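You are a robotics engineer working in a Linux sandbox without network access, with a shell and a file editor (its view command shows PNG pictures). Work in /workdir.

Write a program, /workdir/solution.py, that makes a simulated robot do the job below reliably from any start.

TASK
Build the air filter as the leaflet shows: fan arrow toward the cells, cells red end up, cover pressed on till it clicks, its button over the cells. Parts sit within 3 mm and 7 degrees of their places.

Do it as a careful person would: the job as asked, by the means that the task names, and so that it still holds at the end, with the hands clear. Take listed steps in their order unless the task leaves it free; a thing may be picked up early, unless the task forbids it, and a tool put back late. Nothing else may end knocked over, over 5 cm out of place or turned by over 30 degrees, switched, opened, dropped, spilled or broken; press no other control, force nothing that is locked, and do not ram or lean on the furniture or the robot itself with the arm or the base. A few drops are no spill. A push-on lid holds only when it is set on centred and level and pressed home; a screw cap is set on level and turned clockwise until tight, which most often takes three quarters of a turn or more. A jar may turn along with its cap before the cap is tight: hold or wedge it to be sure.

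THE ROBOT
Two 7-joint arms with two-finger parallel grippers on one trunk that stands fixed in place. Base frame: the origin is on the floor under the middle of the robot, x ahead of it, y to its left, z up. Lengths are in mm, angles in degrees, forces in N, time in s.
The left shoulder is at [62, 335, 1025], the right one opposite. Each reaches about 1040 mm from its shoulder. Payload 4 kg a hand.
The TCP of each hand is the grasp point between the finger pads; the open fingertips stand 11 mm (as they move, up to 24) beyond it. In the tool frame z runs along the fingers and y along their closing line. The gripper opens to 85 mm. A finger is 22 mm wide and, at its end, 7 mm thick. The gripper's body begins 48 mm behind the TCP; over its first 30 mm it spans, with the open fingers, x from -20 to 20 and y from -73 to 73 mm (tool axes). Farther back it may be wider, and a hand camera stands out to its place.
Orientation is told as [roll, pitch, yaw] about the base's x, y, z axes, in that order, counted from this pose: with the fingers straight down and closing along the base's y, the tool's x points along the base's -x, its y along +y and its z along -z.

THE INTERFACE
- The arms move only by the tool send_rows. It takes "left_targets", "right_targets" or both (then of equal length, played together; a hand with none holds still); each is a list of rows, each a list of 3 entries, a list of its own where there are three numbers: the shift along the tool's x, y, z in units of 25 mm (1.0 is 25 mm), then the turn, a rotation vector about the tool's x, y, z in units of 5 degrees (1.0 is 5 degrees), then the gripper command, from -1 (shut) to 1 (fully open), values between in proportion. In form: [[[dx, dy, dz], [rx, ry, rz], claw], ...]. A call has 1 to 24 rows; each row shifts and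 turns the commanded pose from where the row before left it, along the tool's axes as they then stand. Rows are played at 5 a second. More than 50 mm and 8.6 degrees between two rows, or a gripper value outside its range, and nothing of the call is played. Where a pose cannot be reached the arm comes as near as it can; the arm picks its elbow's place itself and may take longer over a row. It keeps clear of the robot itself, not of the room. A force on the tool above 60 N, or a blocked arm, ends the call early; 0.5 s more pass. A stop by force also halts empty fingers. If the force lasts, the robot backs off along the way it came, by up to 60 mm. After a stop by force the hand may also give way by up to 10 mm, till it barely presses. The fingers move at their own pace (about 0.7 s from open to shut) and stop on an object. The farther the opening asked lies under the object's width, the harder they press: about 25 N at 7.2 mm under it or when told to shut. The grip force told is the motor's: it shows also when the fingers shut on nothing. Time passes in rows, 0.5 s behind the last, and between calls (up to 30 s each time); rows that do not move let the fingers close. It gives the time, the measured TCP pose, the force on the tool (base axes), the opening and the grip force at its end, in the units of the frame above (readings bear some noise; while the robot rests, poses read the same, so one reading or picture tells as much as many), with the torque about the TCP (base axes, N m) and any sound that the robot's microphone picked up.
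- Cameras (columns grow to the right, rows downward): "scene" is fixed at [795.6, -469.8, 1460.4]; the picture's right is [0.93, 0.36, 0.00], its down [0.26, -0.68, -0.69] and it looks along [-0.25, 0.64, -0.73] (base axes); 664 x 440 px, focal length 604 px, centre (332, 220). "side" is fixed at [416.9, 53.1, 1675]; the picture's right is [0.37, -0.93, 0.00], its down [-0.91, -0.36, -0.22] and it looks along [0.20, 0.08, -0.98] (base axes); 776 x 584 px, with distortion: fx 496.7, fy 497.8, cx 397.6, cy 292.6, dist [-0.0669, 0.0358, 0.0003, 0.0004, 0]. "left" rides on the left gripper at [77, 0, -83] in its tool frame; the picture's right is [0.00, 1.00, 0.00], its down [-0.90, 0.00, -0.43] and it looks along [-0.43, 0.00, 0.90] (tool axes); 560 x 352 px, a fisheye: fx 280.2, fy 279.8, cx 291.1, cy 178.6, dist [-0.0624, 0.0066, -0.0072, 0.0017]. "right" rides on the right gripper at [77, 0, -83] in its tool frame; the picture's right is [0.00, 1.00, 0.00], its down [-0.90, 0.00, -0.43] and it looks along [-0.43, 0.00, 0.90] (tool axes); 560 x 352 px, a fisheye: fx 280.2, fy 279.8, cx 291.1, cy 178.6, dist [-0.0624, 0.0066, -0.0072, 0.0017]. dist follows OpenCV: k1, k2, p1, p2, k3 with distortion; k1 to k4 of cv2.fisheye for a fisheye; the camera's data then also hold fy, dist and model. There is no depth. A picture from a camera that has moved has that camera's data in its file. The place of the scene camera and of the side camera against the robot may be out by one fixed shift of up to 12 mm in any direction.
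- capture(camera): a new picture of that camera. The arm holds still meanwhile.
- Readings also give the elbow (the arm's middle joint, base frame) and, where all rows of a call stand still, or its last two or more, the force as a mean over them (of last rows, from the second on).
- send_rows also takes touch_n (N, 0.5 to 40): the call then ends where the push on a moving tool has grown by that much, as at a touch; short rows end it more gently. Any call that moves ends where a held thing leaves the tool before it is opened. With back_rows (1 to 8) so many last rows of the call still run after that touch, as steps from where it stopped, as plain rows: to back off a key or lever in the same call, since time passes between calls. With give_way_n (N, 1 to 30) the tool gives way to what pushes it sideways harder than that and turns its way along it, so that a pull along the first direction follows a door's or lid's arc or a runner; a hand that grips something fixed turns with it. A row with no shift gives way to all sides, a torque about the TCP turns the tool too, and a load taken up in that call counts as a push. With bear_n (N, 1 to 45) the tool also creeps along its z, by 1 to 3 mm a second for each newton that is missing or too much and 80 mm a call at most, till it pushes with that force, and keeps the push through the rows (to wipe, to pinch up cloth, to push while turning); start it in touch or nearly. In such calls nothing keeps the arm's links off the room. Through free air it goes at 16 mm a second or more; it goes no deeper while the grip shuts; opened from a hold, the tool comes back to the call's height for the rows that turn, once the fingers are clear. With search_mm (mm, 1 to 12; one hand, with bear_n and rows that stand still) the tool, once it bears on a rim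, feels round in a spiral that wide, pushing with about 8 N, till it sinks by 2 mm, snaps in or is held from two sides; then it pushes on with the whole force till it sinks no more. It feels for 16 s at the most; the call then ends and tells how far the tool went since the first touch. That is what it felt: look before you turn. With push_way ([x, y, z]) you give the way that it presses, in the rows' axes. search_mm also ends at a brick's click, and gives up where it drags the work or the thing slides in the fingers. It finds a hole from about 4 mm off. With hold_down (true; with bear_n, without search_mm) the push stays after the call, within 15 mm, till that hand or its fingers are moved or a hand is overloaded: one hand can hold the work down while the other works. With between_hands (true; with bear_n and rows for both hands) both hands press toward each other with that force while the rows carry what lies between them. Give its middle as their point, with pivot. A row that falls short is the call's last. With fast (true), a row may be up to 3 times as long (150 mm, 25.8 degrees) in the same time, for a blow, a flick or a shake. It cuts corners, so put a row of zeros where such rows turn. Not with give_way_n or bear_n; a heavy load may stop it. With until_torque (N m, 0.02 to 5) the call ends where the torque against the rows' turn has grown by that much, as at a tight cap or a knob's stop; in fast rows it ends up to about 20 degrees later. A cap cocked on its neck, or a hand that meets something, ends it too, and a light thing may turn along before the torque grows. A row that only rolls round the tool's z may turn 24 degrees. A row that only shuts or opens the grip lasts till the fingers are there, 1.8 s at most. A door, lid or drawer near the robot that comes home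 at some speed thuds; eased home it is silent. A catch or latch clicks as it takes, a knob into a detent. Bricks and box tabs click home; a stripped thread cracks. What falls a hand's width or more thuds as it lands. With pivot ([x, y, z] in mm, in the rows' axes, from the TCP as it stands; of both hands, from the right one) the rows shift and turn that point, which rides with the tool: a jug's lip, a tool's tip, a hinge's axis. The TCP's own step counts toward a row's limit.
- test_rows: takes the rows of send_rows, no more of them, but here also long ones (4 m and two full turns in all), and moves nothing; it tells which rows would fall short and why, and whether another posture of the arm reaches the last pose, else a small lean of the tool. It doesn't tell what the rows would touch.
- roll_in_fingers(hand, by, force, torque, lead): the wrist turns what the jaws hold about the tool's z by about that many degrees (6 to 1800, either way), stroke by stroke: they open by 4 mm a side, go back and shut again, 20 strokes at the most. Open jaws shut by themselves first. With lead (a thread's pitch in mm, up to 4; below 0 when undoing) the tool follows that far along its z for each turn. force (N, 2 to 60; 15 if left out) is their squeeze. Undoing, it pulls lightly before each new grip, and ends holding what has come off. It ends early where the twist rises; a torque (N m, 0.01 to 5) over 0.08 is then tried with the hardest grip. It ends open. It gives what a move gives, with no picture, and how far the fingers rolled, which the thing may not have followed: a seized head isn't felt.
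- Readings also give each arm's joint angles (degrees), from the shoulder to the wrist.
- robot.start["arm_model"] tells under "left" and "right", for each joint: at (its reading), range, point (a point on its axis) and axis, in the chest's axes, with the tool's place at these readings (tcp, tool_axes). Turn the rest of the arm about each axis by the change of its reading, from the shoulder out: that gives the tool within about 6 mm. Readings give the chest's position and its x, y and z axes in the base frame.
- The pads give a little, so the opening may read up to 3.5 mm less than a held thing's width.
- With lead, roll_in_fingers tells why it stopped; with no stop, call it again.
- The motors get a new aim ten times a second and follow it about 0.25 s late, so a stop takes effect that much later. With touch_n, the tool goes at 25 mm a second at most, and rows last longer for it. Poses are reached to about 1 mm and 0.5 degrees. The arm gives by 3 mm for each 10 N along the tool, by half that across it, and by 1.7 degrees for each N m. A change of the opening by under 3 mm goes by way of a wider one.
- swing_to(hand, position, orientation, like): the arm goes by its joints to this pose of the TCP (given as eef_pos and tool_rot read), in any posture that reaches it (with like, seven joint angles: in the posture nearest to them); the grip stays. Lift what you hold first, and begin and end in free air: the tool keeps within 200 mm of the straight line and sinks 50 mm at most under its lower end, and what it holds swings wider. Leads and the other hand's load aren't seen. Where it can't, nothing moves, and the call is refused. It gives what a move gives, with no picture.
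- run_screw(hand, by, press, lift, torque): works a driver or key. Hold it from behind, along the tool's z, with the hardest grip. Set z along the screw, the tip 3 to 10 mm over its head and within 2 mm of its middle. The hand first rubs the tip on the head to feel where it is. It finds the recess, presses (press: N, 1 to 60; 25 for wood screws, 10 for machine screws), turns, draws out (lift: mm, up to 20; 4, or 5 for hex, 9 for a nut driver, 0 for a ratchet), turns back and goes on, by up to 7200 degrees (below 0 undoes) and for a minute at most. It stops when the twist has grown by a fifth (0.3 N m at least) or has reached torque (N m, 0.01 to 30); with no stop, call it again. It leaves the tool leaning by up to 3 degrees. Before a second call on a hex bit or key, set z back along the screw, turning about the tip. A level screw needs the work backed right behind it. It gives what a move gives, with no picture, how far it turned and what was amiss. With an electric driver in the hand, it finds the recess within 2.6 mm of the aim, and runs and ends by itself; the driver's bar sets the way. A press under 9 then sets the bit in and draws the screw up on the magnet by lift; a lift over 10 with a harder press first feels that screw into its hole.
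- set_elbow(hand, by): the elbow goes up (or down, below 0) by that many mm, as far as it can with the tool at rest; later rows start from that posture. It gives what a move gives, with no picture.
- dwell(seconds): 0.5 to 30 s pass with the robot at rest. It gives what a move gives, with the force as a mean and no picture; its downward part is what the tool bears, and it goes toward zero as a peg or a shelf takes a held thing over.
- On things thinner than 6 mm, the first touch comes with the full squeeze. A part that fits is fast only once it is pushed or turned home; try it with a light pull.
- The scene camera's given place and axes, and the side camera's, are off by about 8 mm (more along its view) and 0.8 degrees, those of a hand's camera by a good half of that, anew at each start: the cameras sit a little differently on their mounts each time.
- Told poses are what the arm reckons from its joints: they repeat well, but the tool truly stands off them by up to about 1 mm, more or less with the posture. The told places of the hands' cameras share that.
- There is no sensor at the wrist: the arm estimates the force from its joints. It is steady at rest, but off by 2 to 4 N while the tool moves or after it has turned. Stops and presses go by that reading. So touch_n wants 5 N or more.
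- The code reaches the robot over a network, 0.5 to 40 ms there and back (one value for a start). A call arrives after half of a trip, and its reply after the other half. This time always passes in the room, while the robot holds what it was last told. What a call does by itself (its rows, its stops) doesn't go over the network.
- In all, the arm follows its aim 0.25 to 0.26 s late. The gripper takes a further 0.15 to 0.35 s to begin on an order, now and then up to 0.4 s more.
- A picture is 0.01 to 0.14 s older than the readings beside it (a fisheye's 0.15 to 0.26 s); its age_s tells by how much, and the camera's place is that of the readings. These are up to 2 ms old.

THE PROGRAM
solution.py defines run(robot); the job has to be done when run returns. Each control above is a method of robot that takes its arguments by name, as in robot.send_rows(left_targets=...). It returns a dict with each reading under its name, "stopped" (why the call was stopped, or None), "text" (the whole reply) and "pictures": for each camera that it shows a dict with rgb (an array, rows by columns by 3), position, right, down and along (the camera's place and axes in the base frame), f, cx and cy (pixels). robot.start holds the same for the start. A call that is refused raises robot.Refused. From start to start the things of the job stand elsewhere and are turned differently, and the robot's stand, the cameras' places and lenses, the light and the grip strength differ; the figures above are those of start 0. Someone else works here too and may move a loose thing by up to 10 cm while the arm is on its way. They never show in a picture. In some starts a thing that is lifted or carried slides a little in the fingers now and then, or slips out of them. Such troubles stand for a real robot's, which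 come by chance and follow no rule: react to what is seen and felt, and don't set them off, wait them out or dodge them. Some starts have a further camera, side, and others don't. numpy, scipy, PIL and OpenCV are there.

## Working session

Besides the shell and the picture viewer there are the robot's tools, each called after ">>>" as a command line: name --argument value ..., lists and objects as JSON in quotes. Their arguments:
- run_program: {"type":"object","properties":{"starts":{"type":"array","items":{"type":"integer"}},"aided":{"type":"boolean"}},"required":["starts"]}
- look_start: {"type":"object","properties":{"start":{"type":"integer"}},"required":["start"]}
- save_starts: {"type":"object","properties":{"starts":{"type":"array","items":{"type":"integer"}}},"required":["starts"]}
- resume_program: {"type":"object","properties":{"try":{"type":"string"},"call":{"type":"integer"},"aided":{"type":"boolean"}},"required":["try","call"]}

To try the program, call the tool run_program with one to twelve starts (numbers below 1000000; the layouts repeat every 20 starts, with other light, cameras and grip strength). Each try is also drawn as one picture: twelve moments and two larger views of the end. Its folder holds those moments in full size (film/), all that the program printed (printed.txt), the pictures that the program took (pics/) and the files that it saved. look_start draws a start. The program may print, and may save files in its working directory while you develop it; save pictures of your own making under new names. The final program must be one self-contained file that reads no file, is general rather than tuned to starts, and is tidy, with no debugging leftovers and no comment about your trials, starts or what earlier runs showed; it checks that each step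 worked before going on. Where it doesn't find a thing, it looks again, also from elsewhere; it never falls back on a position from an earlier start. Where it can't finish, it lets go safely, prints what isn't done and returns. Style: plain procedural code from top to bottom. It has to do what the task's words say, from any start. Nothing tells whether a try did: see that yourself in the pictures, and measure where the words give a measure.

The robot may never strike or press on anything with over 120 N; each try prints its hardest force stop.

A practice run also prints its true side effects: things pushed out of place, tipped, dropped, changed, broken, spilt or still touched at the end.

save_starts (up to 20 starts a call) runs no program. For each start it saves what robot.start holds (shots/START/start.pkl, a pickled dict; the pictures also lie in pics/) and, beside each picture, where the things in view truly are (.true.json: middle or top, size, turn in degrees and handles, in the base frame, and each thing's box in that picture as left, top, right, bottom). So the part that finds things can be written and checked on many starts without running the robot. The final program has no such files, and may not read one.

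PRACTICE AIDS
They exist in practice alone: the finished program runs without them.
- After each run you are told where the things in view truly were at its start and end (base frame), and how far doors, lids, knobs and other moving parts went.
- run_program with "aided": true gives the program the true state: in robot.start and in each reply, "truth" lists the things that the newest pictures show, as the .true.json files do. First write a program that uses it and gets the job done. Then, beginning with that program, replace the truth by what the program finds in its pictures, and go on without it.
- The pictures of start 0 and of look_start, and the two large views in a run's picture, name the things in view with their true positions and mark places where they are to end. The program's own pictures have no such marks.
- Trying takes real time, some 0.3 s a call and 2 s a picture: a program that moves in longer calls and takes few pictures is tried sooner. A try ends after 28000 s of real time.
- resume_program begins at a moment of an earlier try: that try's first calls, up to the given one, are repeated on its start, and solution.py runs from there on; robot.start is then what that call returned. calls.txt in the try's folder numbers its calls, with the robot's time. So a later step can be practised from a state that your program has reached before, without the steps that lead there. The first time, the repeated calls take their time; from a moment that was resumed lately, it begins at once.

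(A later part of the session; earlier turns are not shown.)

```bash
cd /workdir; python3 -c "
import pickle, json, numpy as np, cv2, os
ims=[]
for i in range(20):
    s=pickle.load(open(f'shots/{i}/start.pkl','rb'))
    print('---',i,list(s['pictures']), s['left_eef_pos'], s['left_tool_rot'], s['right_eef_pos'], s['right_tool_rot'], s['chest position'], s['pictures']['scene']['position'], s['pictures']['scene']['f'])
    seen={}
    for c in s['pictures']:
        for t in json.load(open(f'shots/{i}/pics/000_{c}.true.json'))['things']:
            seen.setdefault((t['name'],tuple(t['centre'])),[t,[]])[1].append(c)
    for k,(t,cs) in seen.items():
        print('   ',t['name'],t['centre'],t.get('size'),t.get('yaw'),t.get('tilt'),t.get('foot_top_z'),cs)
    ims.append(s['pictures']['scene']['rgb'])
print([i.shape for i in ims])
ims=[cv2.resize(i,(664,440)) for i in ims]
os.makedirs('v',exist_ok=True)
for k in range(4):
    sub=ims[k*6:k*6+6]
    while len(sub)<6: sub.append(np.zeros_like(ims[0]))
    m=np.vstack([np.hstack(sub[:3]),np.hstack(sub[3:])])
    cv2.imwrite(f'v/scenes{k}.png',m[:,:,::-1])
"
```

```text
--- 0 ['scene', 'right', 'left', 'side'] [567.6, 323.5, 970.8] [0.0, 0.0, -0.1] [512.5, -180.1, 1037.1] [0.0, 0.0, 0.0] [-0.1, -0.0, 1024.8] [ 795.6 -469.8 1460.4] 604.4
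    filter housing [629.0, -50.0, 743.0] [139.0, 54.0, 26.0] 87.0 0 [730.0, 756.0] ['scene', 'right', 'left', 'side']
    dust filter [495.0, 34.0, 750.0] [12.0, 40.0, 40.0] -68.0 0 [730.0, 770.0] ['scene', 'right', 'left', 'side']
    carbon block [471.0, 149.0, 750.0] [20.0, 40.0, 40.0] 122.0 0 [730.0, 770.0] ['scene', 'right', 'left', 'side']
    carbon block [740.0, 211.0, 750.0] [20.0, 40.0, 40.0] 177.0 0 [730.0, 770.0] ['scene', 'right', 'left', 'side']
    filter fan [670.0, 233.0, 750.0] [15.0, 40.0, 40.0] 97.0 0 [730.0, 770.0] ['scene', 'right', 'left', 'side']
    battery cell [609.0, 80.0, 748.0] [18.0, 18.0, 37.0] 91.0 0 [730.0, 767.0] ['scene', 'right', 'left', 'side']
    battery cell [750.0, -74.0, 748.0] [18.0, 18.0, 37.0] -125.0 0 [730.0, 767.0] ['scene', 'right', 'left', 'side']
    filter cover [781.0, 93.0, 745.0] [139.0, 54.0, 31.0] -133.0 0 [730.0, 761.0] ['scene', 'right', 'left', 'side']
    air filter leaflet [854.0, 303.0, 863.0] [420.0, 193.0, 265.0] -45.0 0 [730.0, 995.0] ['scene', 'right', 'left', 'side']
    yellow cloth [846.0, -246.0, 747.0] None None None None ['scene', 'right', 'left', 'side']
--- 1 ['scene', 'right', 'left', 'side'] [474.4, 266.0, 1023.7] [-0.1, -0.1, 0.0] [441.3, -130.3, 1043.0] [0.0, 0.1, -0.2] [0.1, -0.1, 1024.8] [ 943.2 -676.2 1737.9] 604.4
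    filter housing [525.0, 183.0, 743.0] [139.0, 54.0, 26.0] 114.0 0 [730.0, 756.0] ['scene', 'right', 'left', 'side']
    dust filter [578.0, -112.0, 750.0] [12.0, 40.0, 40.0] 170.0 0 [730.0, 770.0] ['scene', 'right', 'left', 'side']
    carbon block [710.0, 121.0, 750.0] [20.0, 40.0, 40.0] -124.0 0 [730.0, 770.0] ['scene', 'right', 'left', 'side']
    carbon block [382.0, 144.0, 750.0] [20.0, 40.0, 40.0] -125.0 0 [730.0, 770.0] ['scene', 'right', 'left', 'side']
    filter fan [749.0, -66.0, 750.0] [15.0, 40.0, 40.0] 57.0 0 [730.0, 770.0] ['scene', 'right', 'left', 'side']
    battery cell [562.0, 39.0, 748.0] [18.0, 18.0, 37.0] -12.0 0 [730.0, 767.0] ['scene', 'right', 'left', 'side']
    battery cell [681.0, -131.0, 748.0] [18.0, 18.0, 37.0] -119.0 0 [730.0, 767.0] ['scene', 'right', 'left', 'side']
    filter cover [440.0, 23.0, 745.0] [139.0, 54.0, 31.0] 132.0 0 [730.0, 761.0] ['scene', 'right', 'left', 'side']
    air filter leaflet [820.0, 282.0, 863.0] [420.0, 193.0, 265.0] -36.0 0 [730.0, 995.0] ['scene', 'right', 'left', 'side']
--- 2 ['scene', 'right', 'left', 'side'] [514.8, 173.1, 1016.1] [0.0, 0.0, 0.0] [522.5, -263.2, 1006.3] [0.0, -0.1, 0.0] [0.1, 0.2, 1024.7] [  18.2  198.1 1449.7] 604.4
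    filter housing [623.0, -60.0, 743.0] [139.0, 54.0, 26.0] 141.0 0 [730.0, 756.0] ['scene', 'right', 'left', 'side']
    dust filter [385.0, -32.0, 750.0] [12.0, 40.0, 40.0] -127.0 0 [730.0, 770.0] ['scene', 'right', 'left', 'side']
    carbon block [671.0, 7.0, 750.0] [20.0, 40.0, 40.0] -169.0 0 [730.0, 770.0] ['scene', 'right', 'left', 'side']
    carbon block [612.0, 181.0, 750.0] [20.0, 40.0, 40.0] 143.0 0 [730.0, 770.0] ['scene', 'right', 'left', 'side']
    filter fan [432.0, 47.0, 750.0] [15.0, 40.0, 40.0] -43.0 0 [730.0, 770.0] ['scene', 'right', 'left', 'side']
    battery cell [544.0, -99.0, 748.0] [18.0, 18.0, 37.0] 8.0 0 [730.0, 767.0] ['scene', 'right', 'left', 'side']
    battery cell [677.0, -183.0, 748.0] [18.0, 18.0, 37.0] -40.0 0 [730.0, 767.0] ['scene', 'right', 'left', 'side']
    filter cover [563.0, 74.0, 745.0] [139.0, 54.0, 31.0] 31.0 0 [730.0, 761.0] ['scene', 'right', 'left', 'side']
    air filter leaflet [791.0, 251.0, 863.0] [420.0, 193.0, 265.0] -47.0 0 [730.0, 995.0] ['scene', 'right', 'left', 'side']
    yellow cloth [776.0, -316.0, 747.0] None None None None ['scene', 'right', 'left', 'side']
--- 3 ['scene', 'right', 'left', 'side'] [505.1, 201.0, 1014.4] [0.0, 0.0, 0.0] [441.3, -129.4, 1071.5] [0.1, -0.1, 0.0] [0.1, -0.0, 1024.9] [ 897.9 -659.2 1339.9] 572.2
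    filter housing [656.0, 140.0, 743.0] [139.0, 54.0, 26.0] 26.0 0 [730.0, 756.0] ['scene', 'right', 'left', 'side']
    dust filter [622.0, 244.0, 750.0] [12.0, 40.0, 40.0] 169.0 0 [730.0, 770.0] ['scene', 'right', 'left', 'side']
    carbon block [494.0, 26.0, 750.0] [20.0, 40.0, 40.0] -94.0 0 [730.0, 770.0] ['scene', 'right', 'left', 'side']
    carbon block [644.0, -22.0, 750.0] [20.0, 40.0, 40.0] 17.0 0 [730.0, 770.0] ['scene', 'right', 'left', 'side']
    filter fan [681.0, 36.0, 750.0] [15.0, 40.0, 40.0] -167.0 0 [730.0, 770.0] ['scene', 'right', 'left', 'side']
    battery cell [518.0, 81.0, 748.0] [18.0, 18.0, 37.0] -179.0 0 [730.0, 767.0] ['scene', 'right', 'left', 'side']
    battery cell [647.0, -178.0, 748.0] [18.0, 18.0, 37.0] 44.0 0 [730.0, 767.0] ['scene', 'right', 'left', 'side']
    filter cover [437.0, 121.0, 745.0] [139.0, 54.0, 31.0] -135.0 0 [730.0, 761.0] ['scene', 'right', 'left', 'side']
--- 4 ['scene', 'right', 'left', 'side'] [415.3, 197.4, 1072.2] [0.0, 0.0, 0.0] [490.8, -234.3, 995.7] [0.1, -0.2, 0.0] [-0.1, -0.1, 1024.7] [ -97.6  251.9 1307.3] 604.4
    filter housing [613.0, 65.0, 743.0] [139.0, 54.0, 26.0] 34.0 0 [730.0, 756.0] ['scene', 'right', 'left', 'side']
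    dust filter [363.0, 55.0, 750.0] [12.0, 40.0, 40.0] 43.0 0 [730.0, 770.0] ['scene', 'right', 'left', 'side']
    carbon block [540.0, -85.0, 750.0] [20.0, 40.0, 40.0] -10.0 0 [730.0, 770.0] ['scene', 'right', 'left', 'side']
    carbon block [453.0, -46.0, 750.0] [20.0, 40.0, 40.0] -52.0 0 [730.0, 770.0] ['scene', 'right', 'left', 'side']
    filter fan [642.0, 208.0, 750.0] [15.0, 40.0, 40.0] 65.0 0 [730.0, 770.0] ['scene', 'right', 'left', 'side']
    battery cell [616.0, -170.0, 748.0] [18.0, 18.0, 37.0] 20.0 0 [730.0, 767.0] ['scene', 'right', 'left', 'side']
    battery cell [747.0, -183.0, 748.0] [18.0, 18.0, 37.0] -138.0 0 [730.0, 767.0] ['scene', 'right', 'left', 'side']
    filter cover [466.0, 173.0, 745.0] [139.0, 54.0, 31.0] 55.0 0 [730.0, 761.0] ['scene', 'right', 'left', 'side']
    yellow cloth [811.0, -281.0, 747.0] None None None None ['scene', 'right', 'left', 'side']
--- 5 ['scene', 'right', 'left', 'side'] [482.1, 250.7, 1009.3] [0.0, 0.0, 0.0] [491.1, -233.4, 1031.7] [0.0, 0.0, -0.1] [-0.1, -0.2, 1024.8] [-119.   270.  1403.2] 600.7
    filter housing [635.0, 33.0, 743.0] [139.0, 54.0, 26.0] 136.0 0 [730.0, 756.0] ['scene', 'right', 'left', 'side']
    dust filter [610.0, -53.0, 750.0] [12.0, 40.0, 40.0] 137.0 0 [730.0, 770.0] ['scene', 'right', 'left', 'side']
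    carbon block [631.0, 159.0, 750.0] [20.0, 40.0, 40.0] 36.0 0 [730.0, 770.0] ['scene', 'right', 'left', 'side']
    carbon block [519.0, -69.0, 750.0] [20.0, 40.0, 40.0] 91.0 0 [730.0, 770.0] ['scene', 'right', 'left', 'side']
    filter fan [501.0, -155.0, 750.0] [15.0, 40.0, 40.0] 170.0 0 [730.0, 770.0] ['scene', 'right', 'left', 'side']
    battery cell [520.0, 36.0, 748.0] [18.0, 18.0, 37.0] -73.0 0 [730.0, 767.0] ['scene', 'right', 'left', 'side']
    battery cell [556.0, -141.0, 748.0] [18.0, 18.0, 37.0] 156.0 0 [730.0, 767.0] ['scene', 'right', 'left', 'side']
    filter cover [511.0, 153.0, 745.0] [139.0, 54.0, 31.0] -130.0 0 [730.0, 761.0] ['scene', 'right', 'left', 'side']
    air filter leaflet [779.0, 264.0, 863.0] [420.0, 193.0, 265.0] -53.0 0 [730.0, 995.0] ['scene', 'right', 'left', 'side']
    yellow cloth [775.0, -317.0, 747.0] None None None None ['scene', 'right', 'left', 'side']
--- 6 ['scene', 'right', 'left', 'side'] [513.2, 179.0, 994.1] [0.0, 0.0, 0.0] [510.8, -184.8, 1010.4] [0.1, -0.1, -0.1] [0.0, 0.0, 1024.8] [ 925.  -628.2 1297.2] 593.2
    filter housing [655.0, -34.0, 743.0] [139.0, 54.0, 26.0] -143.0 0 [730.0, 756.0] ['scene', 'right', 'left', 'side']
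    dust filter [416.0, -89.0, 750.0] [12.0, 40.0, 40.0] -167.0 0 [730.0, 770.0] ['scene', 'right', 'left', 'side']
    carbon block [665.0, 160.0, 750.0] [20.0, 40.0, 40.0] -11.0 0 [730.0, 770.0] ['scene', 'right', 'left', 'side']
    carbon block [618.0, 73.0, 750.0] [20.0, 40.0, 40.0] 146.0 0 [730.0, 770.0] ['scene', 'right', 'left', 'side']
    filter fan [588.0, 9.0, 750.0] [15.0, 40.0, 40.0] -32.0 0 [730.0, 770.0] ['scene', 'right', 'left', 'side']
    battery cell [478.0, -79.0, 748.0] [18.0, 18.0, 37.0] -121.0 0 [730.0, 767.0] ['scene', 'right', 'left', 'side']
    battery cell [629.0, -228.0, 748.0] [18.0, 18.0, 37.0] 40.0 0 [730.0, 767.0] ['scene', 'right', 'left', 'side']
    filter cover [483.0, 131.0, 745.0] [139.0, 54.0, 31.0] 98.0 0 [730.0, 761.0] ['scene', 'right', 'left', 'side']
    air filter leaflet [809.0, 262.0, 863.0] [420.0, 193.0, 265.0] -48.0 0 [730.0, 995.0] ['scene', 'right', 'left', 'side']
    yellow cloth [775.0, -317.0, 747.0] None None None None ['scene', 'right', 'left', 'side']
--- 7 ['scene', 'right', 'left', 'side'] [530.0, 120.4, 1006.3] [0.0, 0.1, 0.0] [544.1, -311.5, 996.4] [0.0, 0.0, 0.0] [-0.1, 0.0, 1024.7] [ 724.5 -684.  1507.7] 562.7
    filter housing [541.0, -80.0, 743.0] [139.0, 54.0, 26.0] -118.0 0 [730.0, 756.0] ['scene', 'right', 'left', 'side']
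    dust filter [520.0, 144.0, 750.0] [12.0, 40.0, 40.0] -130.0 0 [730.0, 770.0] ['scene', 'right', 'left', 'side']
    carbon block [619.0, 152.0, 750.0] [20.0, 40.0, 40.0] -147.0 0 [730.0, 770.0] ['scene', 'right', 'left', 'side']
    carbon block [674.0, -165.0, 750.0] [20.0, 40.0, 40.0] 95.0 0 [730.0, 770.0] ['scene', 'right', 'left', 'side']
    filter fan [656.0, 96.0, 750.0] [15.0, 40.0, 40.0] -15.0 0 [730.0, 770.0] ['scene', 'right', 'left', 'side']
    battery cell [612.0, -132.0, 748.0] [18.0, 18.0, 37.0] 104.0 0 [730.0, 767.0] ['scene', 'right', 'left', 'side']
    battery cell [725.0, -314.0, 748.0] [18.0, 18.0, 37.0] 66.0 0 [730.0, 767.0] ['scene', 'right', 'left', 'side']
    filter cover [722.0, -8.0, 745.0] [139.0, 54.0, 31.0] 177.0 0 [730.0, 761.0] ['scene', 'right', 'left', 'side']
    air filter leaflet [824.0, 227.0, 863.0] [420.0, 193.0, 265.0] -50.0 0 [730.0, 995.0] ['scene', 'right', 'left', 'side']
    yellow cloth [811.0, -352.0, 747.0] None None None None ['scene', 'right', 'left', 'side']
--- 8 ['scene', 'right', 'left', 'side'] [545.7, 343.6, 1020.2] [0.0, 0.0, -0.1] [445.6, -113.3, 1079.5] [0.0, 0.0, 0.0] [0.2, 0.0, 1024.8] [-181.5  143.  1323.4] 604.4
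    filter housing [683.0, 53.0, 743.0] [139.0, 54.0, 26.0] 38.0 0 [730.0, 756.0] ['scene', 'right', 'left', 'side']
    dust filter [399.0, 22.0, 750.0] [12.0, 40.0, 40.0] 155.0 0 [730.0, 770.0] ['scene', 'right', 'left', 'side']
    carbon block [346.0, 73.0, 750.0] [20.0, 40.0, 40.0] -158.0 0 [730.0, 770.0] ['scene', 'right', 'left', 'side']
    carbon block [588.0, -7.0, 750.0] [20.0, 40.0, 40.0] 44.0 0 [730.0, 770.0] ['scene', 'right', 'left', 'side']
    filter fan [591.0, 132.0, 750.0] [15.0, 40.0, 40.0] -165.0 0 [730.0, 770.0] ['scene', 'right', 'left', 'side']
    battery cell [538.0, 32.0, 748.0] [18.0, 18.0, 37.0] -112.0 0 [730.0, 767.0] ['scene', 'right', 'left', 'side']
    battery cell [687.0, -46.0, 748.0] [18.0, 18.0, 37.0] 17.0 0 [730.0, 767.0] ['scene', 'right', 'left', 'side']
    filter cover [482.0, 126.0, 745.0] [139.0, 54.0, 31.0] 51.0 0 [730.0, 761.0] ['scene', 'right', 'left', 'side']
    air filter leaflet [822.0, 290.0, 863.0] [420.0, 193.0, 265.0] -51.0 0 [730.0, 995.0] ['scene', 'right', 'left', 'side']
--- 9 ['scene', 'right', 'left', 'side'] [453.0, 78.3, 1025.9] [0.0, 0.0, 0.0] [557.4, -304.1, 993.7] [0.0, 0.0, -0.1] [-0.1, -0.0, 1024.7] [ 974.6 -317.9 1573.8] 585.6
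    filter housing [559.0, -95.0, 743.0] [139.0, 54.0, 26.0] 73.0 0 [730.0, 756.0] ['scene', 'right', 'left', 'side']
    dust filter [652.0, 127.0, 750.0] [12.0, 40.0, 40.0] -87.0 0 [730.0, 770.0] ['scene', 'right', 'left', 'side']
    carbon block [419.0, 31.0, 750.0] [20.0, 40.0, 40.0] -44.0 0 [730.0, 770.0] ['scene', 'right', 'left', 'side']
    carbon block [420.0, 165.0, 750.0] [20.0, 40.0, 40.0] 141.0 0 [730.0, 770.0] ['scene', 'right', 'left', 'side']
    filter fan [617.0, -186.0, 750.0] [15.0, 40.0, 40.0] -129.0 0 [730.0, 770.0] ['scene', 'right', 'left', 'side']
    battery cell [508.0, 1.0, 748.0] [18.0, 18.0, 37.0] -7.0 0 [730.0, 767.0] ['scene', 'right', 'left', 'side']
    battery cell [731.0, -204.0, 748.0] [18.0, 18.0, 37.0] -175.0 0 [730.0, 767.0] ['scene', 'right', 'left', 'side']
    filter cover [608.0, 69.0, 745.0] [139.0, 54.0, 31.0] -52.0 0 [730.0, 761.0] ['scene', 'right', 'left', 'side']
    yellow cloth [811.0, -281.0, 747.0] None None None None ['scene', 'right', 'left', 'side']
    air filter leaflet [785.0, 257.0, 863.0] [420.0, 193.0, 265.0] -57.0 0 [730.0, 995.0] ['scene', 'right', 'left', 'side']
--- 10 ['scene', 'right', 'left', 'side'] [507.4, 194.6, 1029.5] [0.0, 0.0, 0.0] [543.2, -312.4, 977.4] [0.0, 0.0, 0.0] [-0.0, 0.1, 1024.8] [-381.8  252.  1511. ] 604.4
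    filter housing [615.0, -78.0, 743.0] [139.0, 54.0, 26.0] 105.0 0 [730.0, 756.0] ['scene', 'right', 'left', 'side']
    dust filter [587.0, 50.0, 750.0] [12.0, 40.0, 40.0] 56.0 0 [730.0, 770.0] ['scene', 'right', 'left', 'side']
    carbon block [536.0, 99.0, 750.0] [20.0, 40.0, 40.0] 80.0 0 [730.0, 770.0] ['scene', 'right', 'left', 'side']
    carbon block [454.0, -53.0, 750.0] [20.0, 40.0, 40.0] -107.0 0 [730.0, 770.0] ['scene', 'right', 'left', 'side']
    filter fan [743.0, -125.0, 750.0] [15.0, 40.0, 40.0] 131.0 0 [730.0, 770.0] ['scene', 'right', 'left', 'side']
    battery cell [479.0, 89.0, 748.0] [18.0, 18.0, 37.0] 24.0 0 [730.0, 767.0] ['scene', 'right', 'left', 'side']
    battery cell [765.0, -59.0, 748.0] [18.0, 18.0, 37.0] 41.0 0 [730.0, 767.0] ['scene', 'right', 'left', 'side']
    filter cover [462.0, 194.0, 745.0] [139.0, 54.0, 31.0] 76.0 0 [730.0, 761.0] ['scene', 'right', 'left', 'side']
    air filter leaflet [742.0, 233.0, 863.0] [420.0, 193.0, 265.0] -41.0 0 [730.0, 995.0] ['scene', 'right', 'left', 'side']
    yellow cloth [811.0, -281.0, 747.0] None None None None ['scene', 'right', 'left', 'side']
--- 11 ['scene', 'right', 'left', 'side'] [492.8, 228.9, 1057.1] [-0.1, -0.1, 0.0] [421.7, -183.9, 1080.2] [0.1, 0.0, 0.0] [0.1, 0.1, 1024.6] [ 771.4 -430.8 1596.6] 575.7
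    filter housing [648.0, 196.0, 743.0] [139.0, 54.0, 26.0] 133.0 0 [730.0, 756.0] ['scene', 'right', 'left', 'side']
    dust filter [611.0, 70.0, 750.0] [12.0, 40.0, 40.0] -45.0 0 [730.0, 770.0] ['scene', 'right', 'left', 'side']
    carbon block [746.0, -47.0, 750.0] [20.0, 40.0, 40.0] -107.0 0 [730.0, 770.0] ['scene', 'right', 'left', 'side']
    carbon block [410.0, 51.0, 750.0] [20.0, 40.0, 40.0] 18.0 0 [730.0, 770.0] ['scene', 'right', 'left', 'side']
    filter fan [556.0, -84.0, 750.0] [15.0, 40.0, 40.0] -8.0 0 [730.0, 770.0] ['scene', 'right', 'left', 'side']
    battery cell [686.0, 25.0, 748.0] [18.0, 18.0, 37.0] 47.0 0 [730.0, 767.0] ['scene', 'right', 'left', 'side']
    battery cell [704.0, -139.0, 748.0] [18.0, 18.0, 37.0] 154.0 0 [730.0, 767.0] ['scene', 'right', 'left', 'side']
    filter cover [527.0, 116.0, 745.0] [139.0, 54.0, 31.0] 4.0 0 [730.0, 761.0] ['scene', 'right', 'left', 'side']
    air filter leaflet [851.0, 351.0, 863.0] [420.0, 193.0, 265.0] -44.0 0 [730.0, 995.0] ['scene', 'right', 'left', 'side']
--- 12 ['scene', 'right', 'left', 'side'] [490.1, 234.9, 1054.9] [0.0, 0.1, 0.1] [500.1, -212.9, 1012.7] [0.0, 0.0, -0.1] [-0.1, 0.1, 1024.7] [ 964.  -911.3 2112.7] 604.4
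    filter housing [556.0, 63.0, 743.0] [139.0, 54.0, 26.0] -63.0 0 [730.0, 756.0] ['scene', 'right', 'left', 'side']
    dust filter [507.0, 242.0, 750.0] [12.0, 40.0, 40.0] -177.0 0 [730.0, 770.0] ['scene', 'right', 'left', 'side']
    carbon block [701.0, 20.0, 750.0] [20.0, 40.0, 40.0] -76.0 0 [730.0, 770.0] ['scene', 'right', 'left', 'side']
    carbon block [657.0, -97.0, 750.0] [20.0, 40.0, 40.0] 115.0 0 [730.0, 770.0] ['scene', 'right', 'left', 'side']
    filter fan [724.0, 128.0, 750.0] [15.0, 40.0, 40.0] 37.0 0 [730.0, 770.0] ['scene', 'right', 'left', 'side']
    battery cell [486.0, -1.0, 748.0] [18.0, 18.0, 37.0] 147.0 0 [730.0, 767.0] ['scene', 'right', 'left', 'side']
    battery cell [794.0, -157.0, 748.0] [18.0, 18.0, 37.0] 145.0 0 [730.0, 767.0] ['scene', 'right', 'left', 'side']
    filter cover [667.0, 255.0, 745.0] [139.0, 54.0, 31.0] -16.0 0 [730.0, 761.0] ['scene', 'right', 'left', 'side']
    yellow cloth [846.0, -246.0, 747.0] None None None None ['scene', 'right', 'left', 'side']
--- 13 ['scene', 'right', 'left', 'side'] [486.1, 243.0, 1011.6] [0.0, 0.0, 0.0] [509.8, -186.8, 982.6] [0.0, 0.0, -0.1] [0.0, 0.1, 1025.0] [ 868.6 -356.4 1569.5] 590.3
    filter housing [702.0, -25.0, 743.0] [139.0, 54.0, 26.0] -129.0 0 [730.0, 756.0] ['scene', 'right', 'left', 'side']
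    dust filter [545.0, 84.0, 750.0] [12.0, 40.0, 40.0] -86.0 0 [730.0, 770.0] ['scene', 'right', 'left', 'side']
    carbon block [723.0, 318.0, 750.0] [20.0, 40.0, 40.0] -16.0 0 [730.0, 770.0] ['scene', 'right', 'left', 'side']
    carbon block [529.0, 151.0, 750.0] [20.0, 40.0, 40.0] -116.0 0 [730.0, 770.0] ['scene', 'right', 'left', 'side']
    filter fan [737.0, -114.0, 750.0] [15.0, 40.0, 40.0] 165.0 0 [730.0, 770.0] ['scene', 'right', 'left', 'side']
    battery cell [636.0, 99.0, 748.0] [18.0, 18.0, 37.0] -18.0 0 [730.0, 767.0] ['scene', 'right', 'left', 'side']
    battery cell [790.0, 50.0, 748.0] [18.0, 18.0, 37.0] -2.0 0 [730.0, 767.0] ['scene', 'right', 'left', 'side']
    filter cover [733.0, 191.0, 745.0] [139.0, 54.0, 31.0] 119.0 0 [730.0, 761.0] ['scene', 'right', 'left', 'side']
--- 14 ['scene', 'right', 'left', 'side'] [494.4, 226.4, 1018.6] [0.0, 0.0, 0.0] [438.5, -138.8, 1044.5] [0.1, 0.0, -0.3] [0.0, 0.0, 1024.7] [ 794.3 -879.1 1554.7] 604.4
    filter housing [700.0, 86.0, 743.0] [139.0, 54.0, 26.0] -132.0 0 [730.0, 756.0] ['scene', 'right', 'left', 'side']
    dust filter [515.0, 20.0, 750.0] [12.0, 40.0, 40.0] 127.0 0 [730.0, 770.0] ['scene', 'right', 'left', 'side']
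    carbon block [608.0, 94.0, 750.0] [20.0, 40.0, 40.0] 76.0 0 [730.0, 770.0] ['scene', 'right', 'left', 'side']
    carbon block [589.0, 28.0, 750.0] [20.0, 40.0, 40.0] 151.0 0 [730.0, 770.0] ['scene', 'right', 'left', 'side']
    filter fan [740.0, -62.0, 750.0] [15.0, 40.0, 40.0] 98.0 0 [730.0, 770.0] ['scene', 'right', 'left', 'side']
    battery cell [580.0, 161.0, 748.0] [18.0, 18.0, 37.0] 149.0 0 [730.0, 767.0] ['scene', 'right', 'left', 'side']
    battery cell [664.0, -113.0, 748.0] [18.0, 18.0, 37.0] -47.0 0 [730.0, 767.0] ['scene', 'right', 'left', 'side']
    filter cover [565.0, 272.0, 745.0] [139.0, 54.0, 31.0] -146.0 0 [730.0, 761.0] ['scene', 'right', 'left', 'side']
    air filter leaflet [851.0, 328.0, 863.0] [420.0, 193.0, 265.0] -45.0 0 [730.0, 995.0] ['scene', 'right', 'left', 'side']
--- 15 ['scene', 'right', 'left', 'side'] [493.2, 228.2, 1049.5] [0.0, 0.0, 0.0] [491.0, -232.6, 1029.0] [0.0, 0.0, 0.0] [-0.1, -0.0, 1024.8] [ 336.8 -873.  1602.7] 604.4
    filter housing [704.0, 163.0, 743.0] [139.0, 54.0, 26.0] -7.0 0 [730.0, 756.0] ['scene', 'right', 'left', 'side']
    dust filter [707.0, -3.0, 750.0] [12.0, 40.0, 40.0] 114.0 0 [730.0, 770.0] ['scene', 'right', 'left', 'side']
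    carbon block [615.0, -42.0, 750.0] [20.0, 40.0, 40.0] -67.0 0 [730.0, 770.0] ['scene', 'right', 'left', 'side']
    carbon block [548.0, 195.0, 750.0] [20.0, 40.0, 40.0] -158.0 0 [730.0, 770.0] ['scene', 'right', 'left', 'side']
    filter fan [752.0, -89.0, 750.0] [15.0, 40.0, 40.0] 165.0 0 [730.0, 770.0] ['scene', 'right', 'left', 'side']
    battery cell [698.0, 69.0, 748.0] [18.0, 18.0, 37.0] -7.0 0 [730.0, 767.0] ['scene', 'right', 'left', 'side']
    battery cell [721.0, -153.0, 748.0] [18.0, 18.0, 37.0] 110.0 0 [730.0, 767.0] ['scene', 'right', 'left', 'side']
    filter cover [864.0, 33.0, 745.0] [139.0, 54.0, 31.0] 171.0 0 [730.0, 761.0] ['scene', 'right', 'left', 'side']
    yellow cloth [625.0, -372.0, 747.0] None None None None ['scene', 'right', 'left', 'side']
--- 16 ['scene', 'right', 'left', 'side'] [529.6, 120.3, 1004.3] [0.0, 0.0, -0.1] [527.4, -338.7, 1002.4] [-0.1, 0.0, 0.0] [0.2, -0.1, 1024.8] [-139.4  199.6 1319.8] 581.5
    filter housing [673.0, -80.0, 743.0] [139.0, 54.0, 26.0] -171.0 0 [730.0, 756.0] ['scene', 'right', 'left', 'side']
    dust filter [359.0, 150.0, 750.0] [12.0, 40.0, 40.0] 36.0 0 [730.0, 770.0] ['scene', 'right', 'left', 'side']
    carbon block [556.0, 61.0, 750.0] [20.0, 40.0, 40.0] -30.0 0 [730.0, 770.0] ['scene', 'right', 'left', 'side']
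    carbon block [695.0, 117.0, 750.0] [20.0, 40.0, 40.0] 148.0 0 [730.0, 770.0] ['scene', 'right', 'left', 'side']
    filter fan [554.0, -48.0, 750.0] [15.0, 40.0, 40.0] 73.0 0 [730.0, 770.0] ['scene', 'right', 'left', 'side']
    battery cell [402.0, 104.0, 748.0] [18.0, 18.0, 37.0] -146.0 0 [730.0, 767.0] ['scene', 'right', 'left', 'side']
    battery cell [576.0, -133.0, 748.0] [18.0, 18.0, 37.0] -66.0 0 [730.0, 767.0] ['scene', 'right', 'left', 'side']
    filter cover [520.0, 145.0, 745.0] [139.0, 54.0, 31.0] -144.0 0 [730.0, 761.0] ['scene', 'right', 'left', 'side']
    air filter leaflet [816.0, 287.0, 863.0] [420.0, 193.0, 265.0] -48.0 0 [730.0, 995.0] ['scene', 'right', 'left', 'side']
    yellow cloth [811.0, -281.0, 747.0] None None None None ['scene', 'right', 'left', 'side']
--- 17 ['scene', 'right', 'left', 'side'] [448.2, 103.5, 1078.1] [0.0, 0.0, 0.0] [423.2, -180.0, 1063.8] [0.0, 0.0, 0.0] [-0.0, 0.1, 1024.9] [-104.7  303.2 1297.2] 604.4
    filter housing [569.0, -80.0, 743.0] [139.0, 54.0, 26.0] 80.0 0 [730.0, 756.0] ['scene', 'right', 'left', 'side']
    dust filter [379.0, 105.0, 750.0] [12.0, 40.0, 40.0] -174.0 0 [730.0, 770.0] ['scene', 'right', 'left', 'side']
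    carbon block [424.0, 158.0, 750.0] [20.0, 40.0, 40.0] 37.0 0 [730.0, 770.0] ['scene', 'right', 'left', 'side']
    carbon block [425.0, -14.0, 750.0] [20.0, 40.0, 40.0] -68.0 0 [730.0, 770.0] ['scene', 'right', 'left', 'side']
    filter fan [709.0, -60.0, 750.0] [15.0, 40.0, 40.0] 95.0 0 [730.0, 770.0] ['scene', 'right', 'left', 'side']
    battery cell [780.0, 55.0, 748.0] [18.0, 18.0, 37.0] 101.0 0 [730.0, 767.0] ['scene', 'right', 'left', 'side']
    battery cell [638.0, -211.0, 748.0] [18.0, 18.0, 37.0] -137.0 0 [730.0, 767.0] ['scene', 'right', 'left', 'side']
    filter cover [646.0, 75.0, 745.0] [139.0, 54.0, 31.0] -58.0 0 [730.0, 761.0] ['scene', 'right', 'left', 'side']
--- 18 ['scene', 'right', 'left', 'side'] [512.9, 177.6, 994.8] [0.1, 0.0, -0.1] [471.7, -271.2, 1015.6] [-0.1, -0.1, -0.1] [-0.1, 0.1, 1025.0] [ 649.1 -483.2 1573.4] 603.3
    filter housing [526.0, 36.0, 743.0] [139.0, 54.0, 26.0] -128.0 0 [730.0, 756.0] ['scene', 'right', 'left', 'side']
    dust filter [355.0, 121.0, 750.0] [12.0, 40.0, 40.0] -77.0 0 [730.0, 770.0] ['scene', 'right', 'left', 'side']
    carbon block [538.0, -135.0, 750.0] [20.0, 40.0, 40.0] 67.0 0 [730.0, 770.0] ['scene', 'right', 'left', 'side']
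    carbon block [470.0, 195.0, 750.0] [20.0, 40.0, 40.0] -92.0 0 [730.0, 770.0] ['scene', 'right', 'left', 'side']
    filter fan [705.0, -126.0, 750.0] [15.0, 40.0, 40.0] 52.0 0 [730.0, 770.0] ['scene', 'right', 'left', 'side']
    battery cell [597.0, -7.0, 748.0] [18.0, 18.0, 37.0] -60.0 0 [730.0, 767.0] ['scene', 'right', 'left', 'side']
    battery cell [681.0, -28.0, 748.0] [18.0, 18.0, 37.0] -164.0 0 [730.0, 767.0] ['scene', 'right', 'left', 'side']
    filter cover [668.0, 163.0, 745.0] [139.0, 54.0, 31.0] -73.0 0 [730.0, 761.0] ['scene', 'right', 'left', 'side']
    air filter leaflet [834.0, 298.0, 863.0] [420.0, 193.0, 265.0] -45.0 0 [730.0, 995.0] ['scene', 'right', 'left', 'side']
    yellow cloth [811.0, -281.0, 747.0] None None None None ['scene', 'right', 'left', 'side']
--- 19 ['scene', 'right', 'left', 'side'] [534.4, 257.7, 978.5] [0.1, -0.1, 0.0] [479.3, -257.3, 1025.1] [0.1, 0.0, -0.2] [0.1, 0.1, 1024.8] [ -57.2  240.6 1352.6] 604.4
    filter housing [549.0, 18.0, 743.0] [139.0, 54.0, 26.0] -174.0 0 [730.0, 756.0] ['scene', 'right', 'left', 'side']
    dust filter [490.0, 109.0, 750.0] [12.0, 40.0, 40.0] 111.0 0 [730.0, 770.0] ['scene', 'right', 'left', 'side']
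    carbon block [686.0, 244.0, 750.0] [20.0, 40.0, 40.0] -22.0 0 [730.0, 770.0] ['scene', 'right', 'left', 'side']
    carbon block [443.0, 146.0, 750.0] [20.0, 40.0, 40.0] -65.0 0 [730.0, 770.0] ['scene', 'right', 'left', 'side']
    filter fan [705.0, -61.0, 750.0] [15.0, 40.0, 40.0] 156.0 0 [730.0, 770.0] ['scene', 'right', 'left', 'side']
    battery cell [679.0, 50.0, 748.0] [18.0, 18.0, 37.0] 139.0 0 [730.0, 767.0] ['scene', 'right', 'left', 'side']
    battery cell [729.0, -203.0, 748.0] [18.0, 18.0, 37.0] 127.0 0 [730.0, 767.0] ['scene', 'right', 'left', 'side']
    filter cover [587.0, 194.0, 745.0] [139.0, 54.0, 31.0] -17.0 0 [730.0, 761.0] ['scene', 'right', 'left', 'side']
    air filter leaflet [838.0, 324.0, 863.0] [420.0, 193.0, 265.0] -48.0 0 [730.0, 995.0] ['scene', 'right', 'left', 'side']
[(440, 664, 3), (440, 664, 3), (440, 664, 3), (440, 664, 3), (440, 664, 3), (440, 664, 3), (440, 664, 3), (440, 664, 3), (440, 664, 3), (440, 664, 3), (440, 664, 3), (440, 664, 3), (440, 664, 3), (440, 664, 3), (440, 664, 3), (440, 664, 3), (440, 664, 3), (440, 664, 3), (440, 664, 3), (440, 664, 3)]
```

View /workdir/v/scenes0.png

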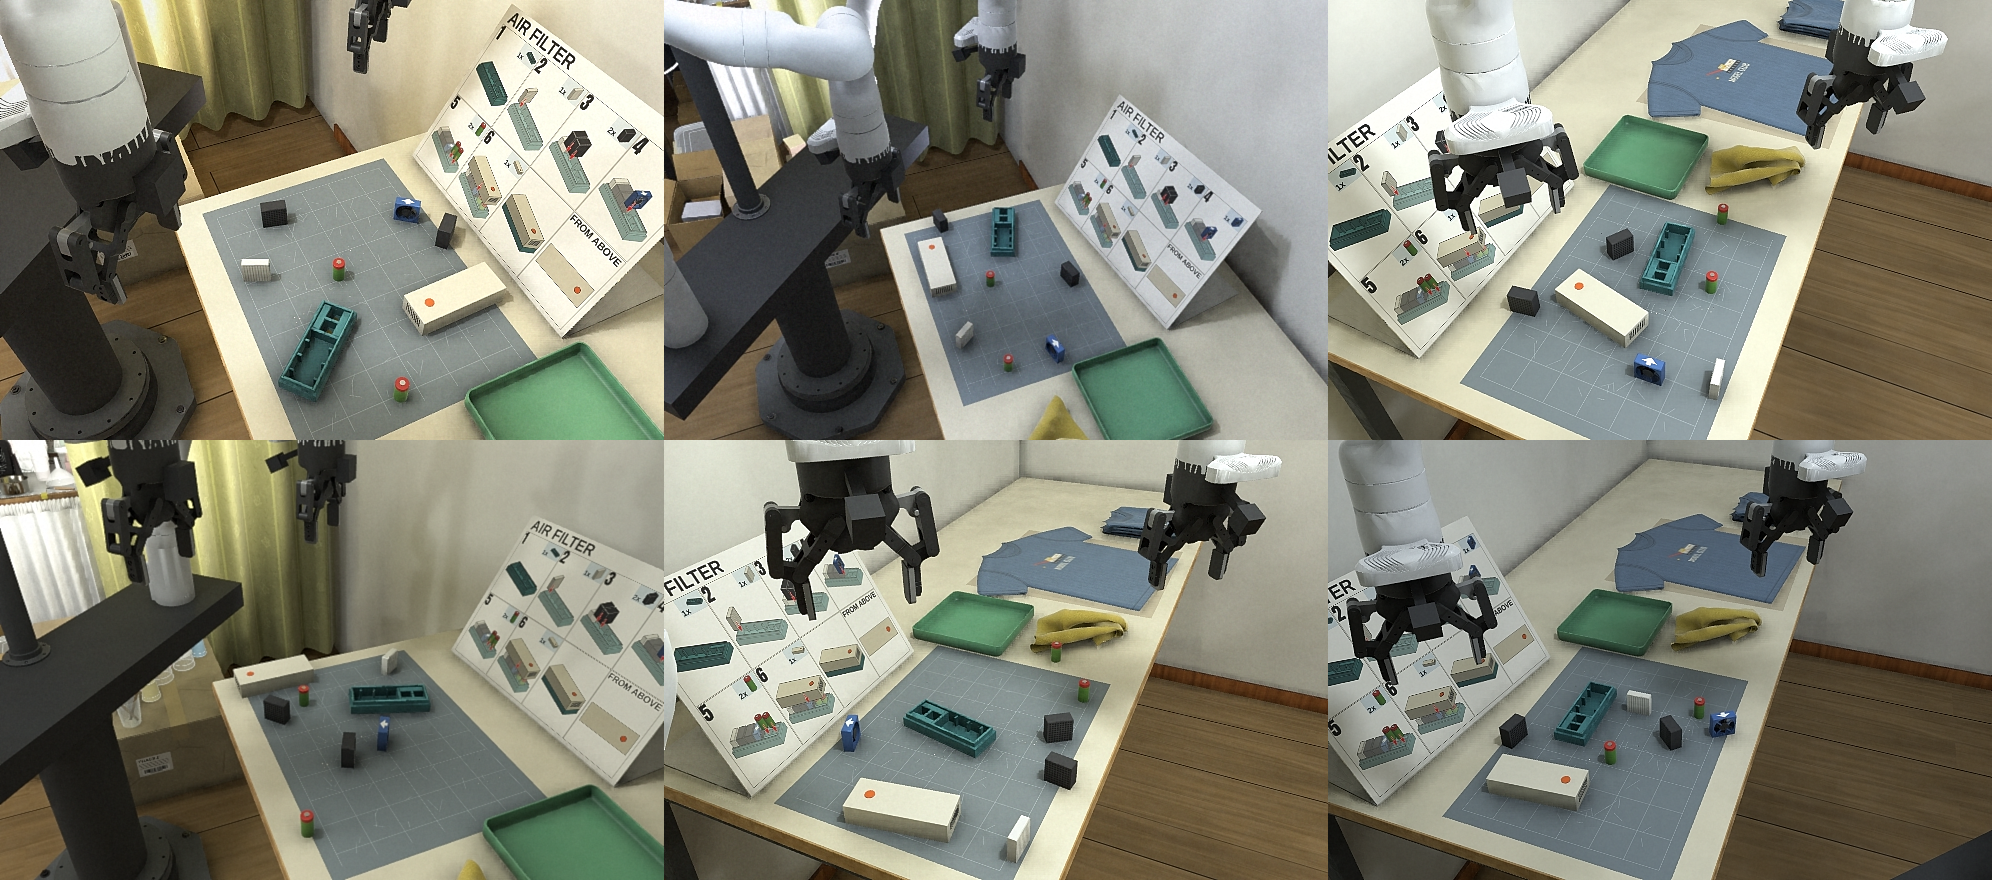

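View /workdir/v/scenes1.png

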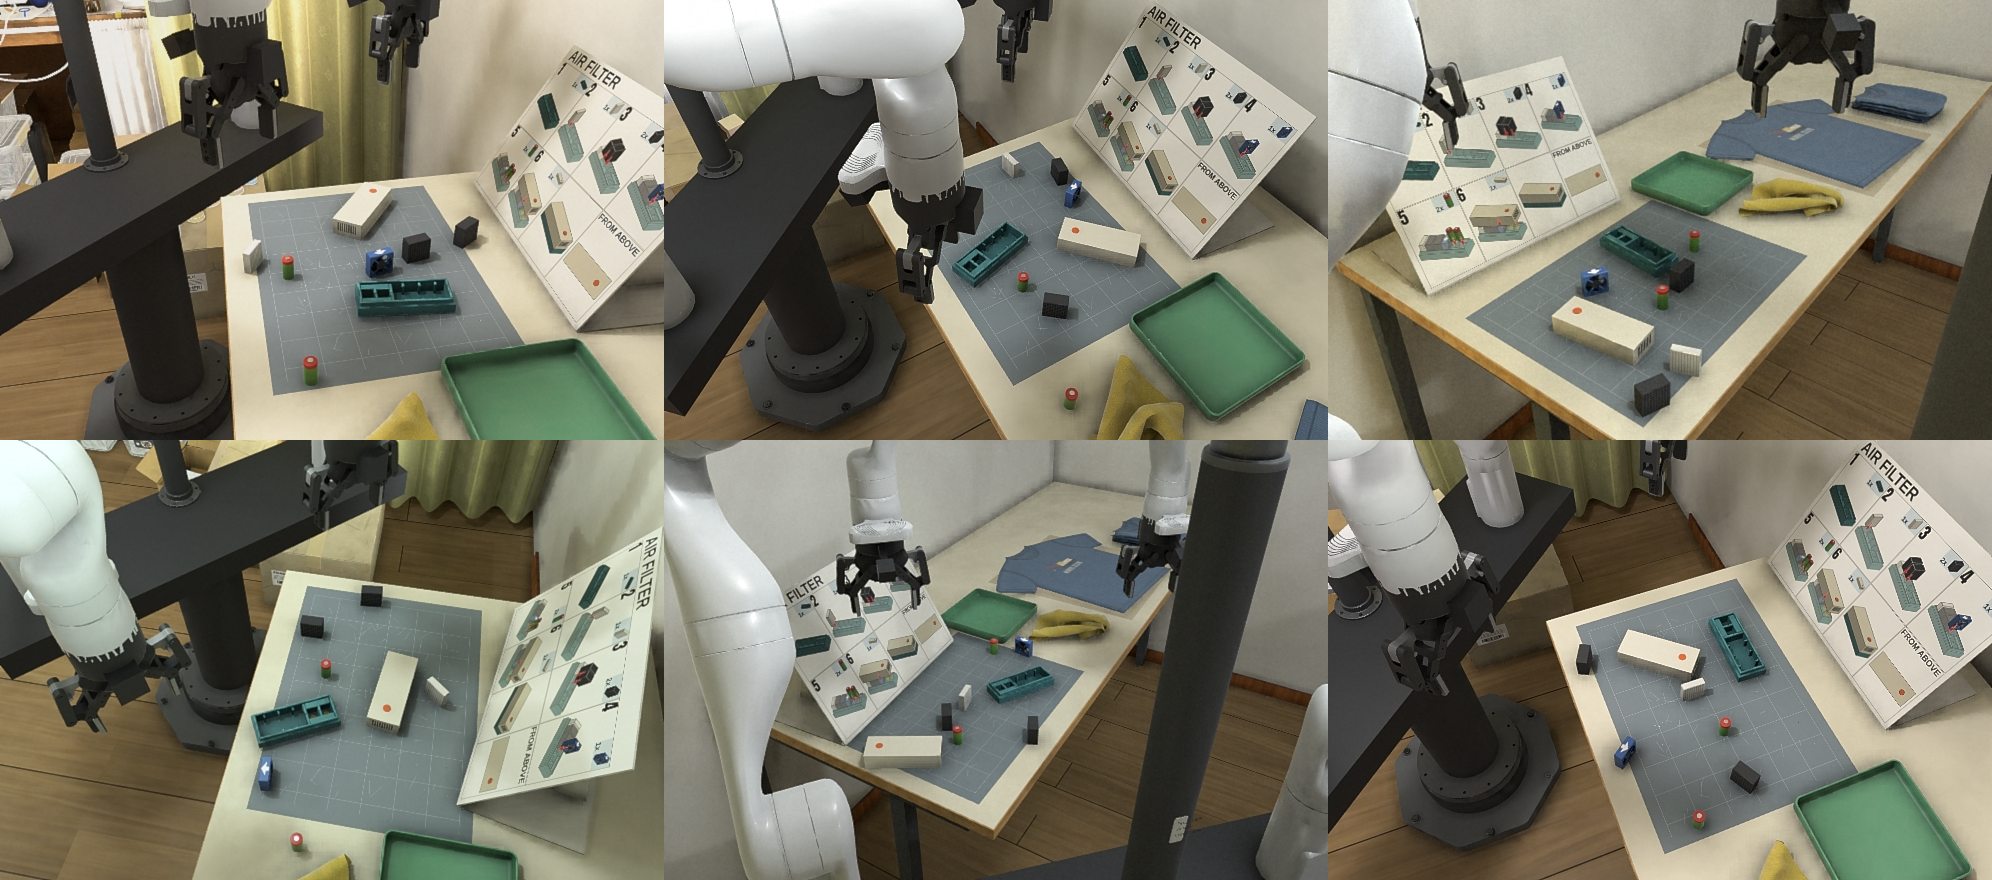

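View /workdir/v/scenes2.png

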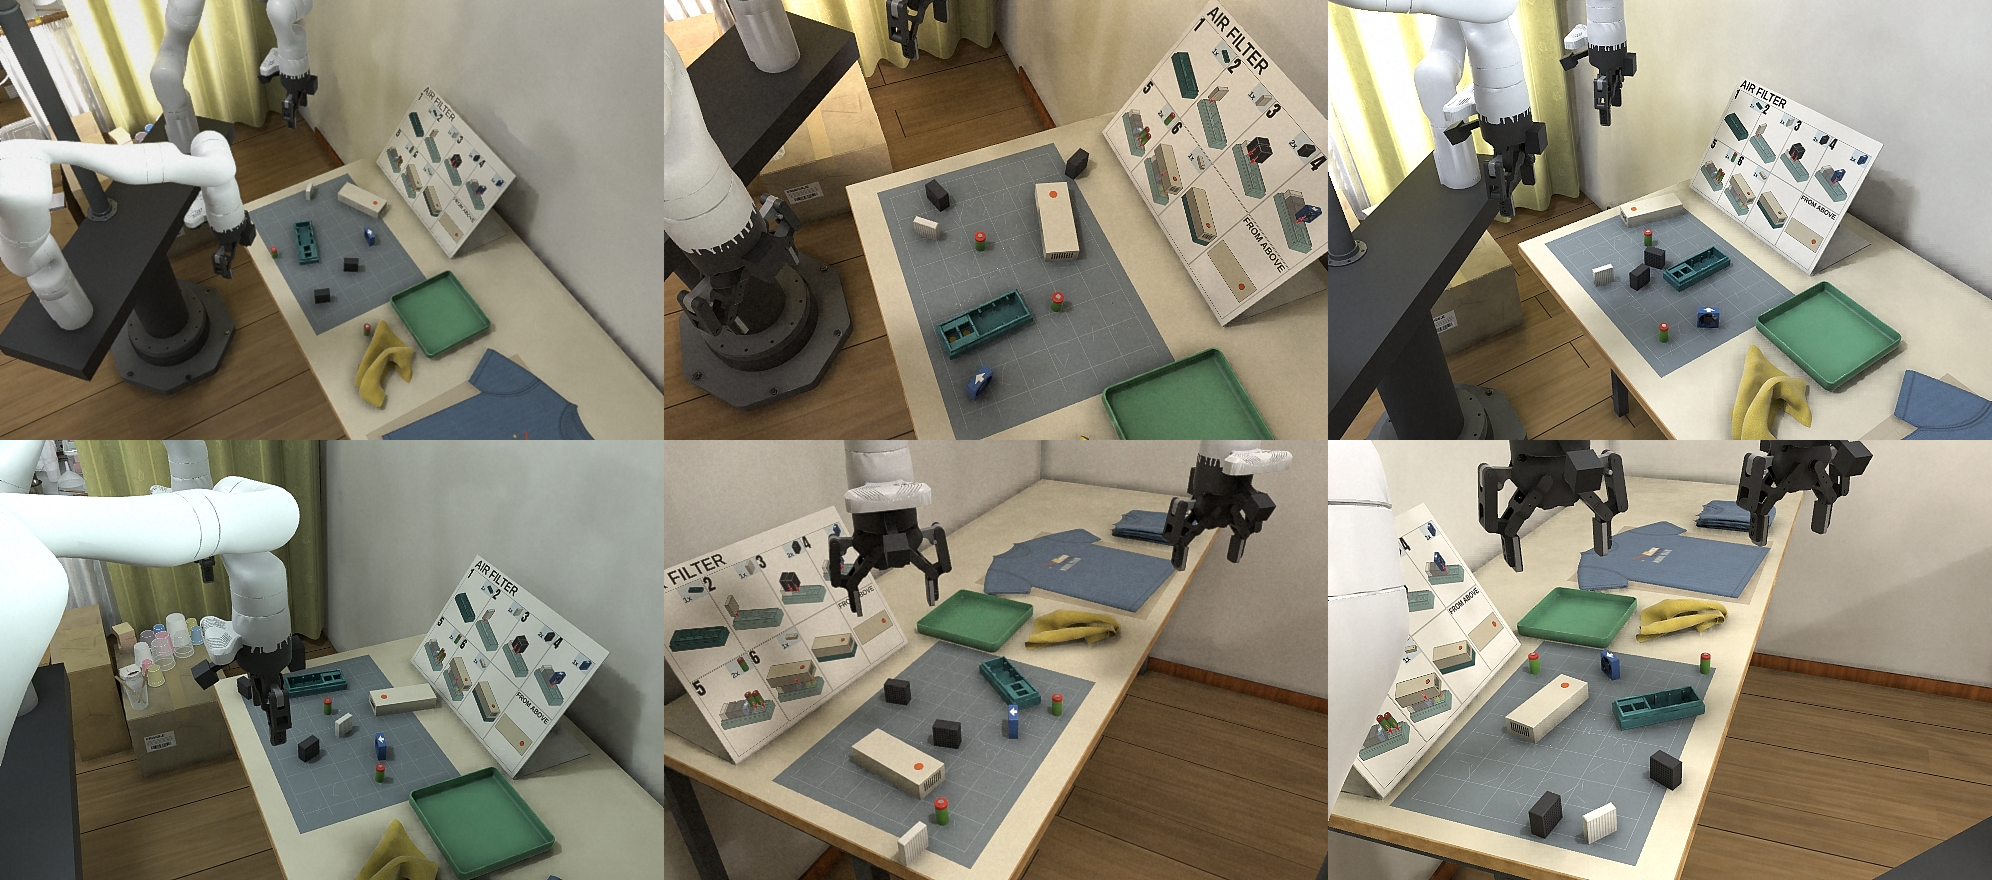

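```bash
cd /workdir; python3 -c "
import pickle, numpy as np, cv2
s=pickle.load(open('shots/0/start.pkl','rb'))
a=s['pictures']['scene']['rgb'][0:345,405:664]
s=pickle.load(open('shots/7/start.pkl','rb'))
b=s['pictures']['scene']['rgb'][0:262,400:664]
a=cv2.resize(a,None,fx=3.2,fy=3.2,interpolation=cv2.INTER_CUBIC)
b=cv2.resize(b,None,fx=a.shape[0]/262,fy=a.shape[0]/262,interpolation=cv2.INTER_CUBIC)
cv2.imwrite('v/a.png',np.hstack([a,b[:a.shape[0]]])[:,:,::-1])
"
```

```text
(no output)
```

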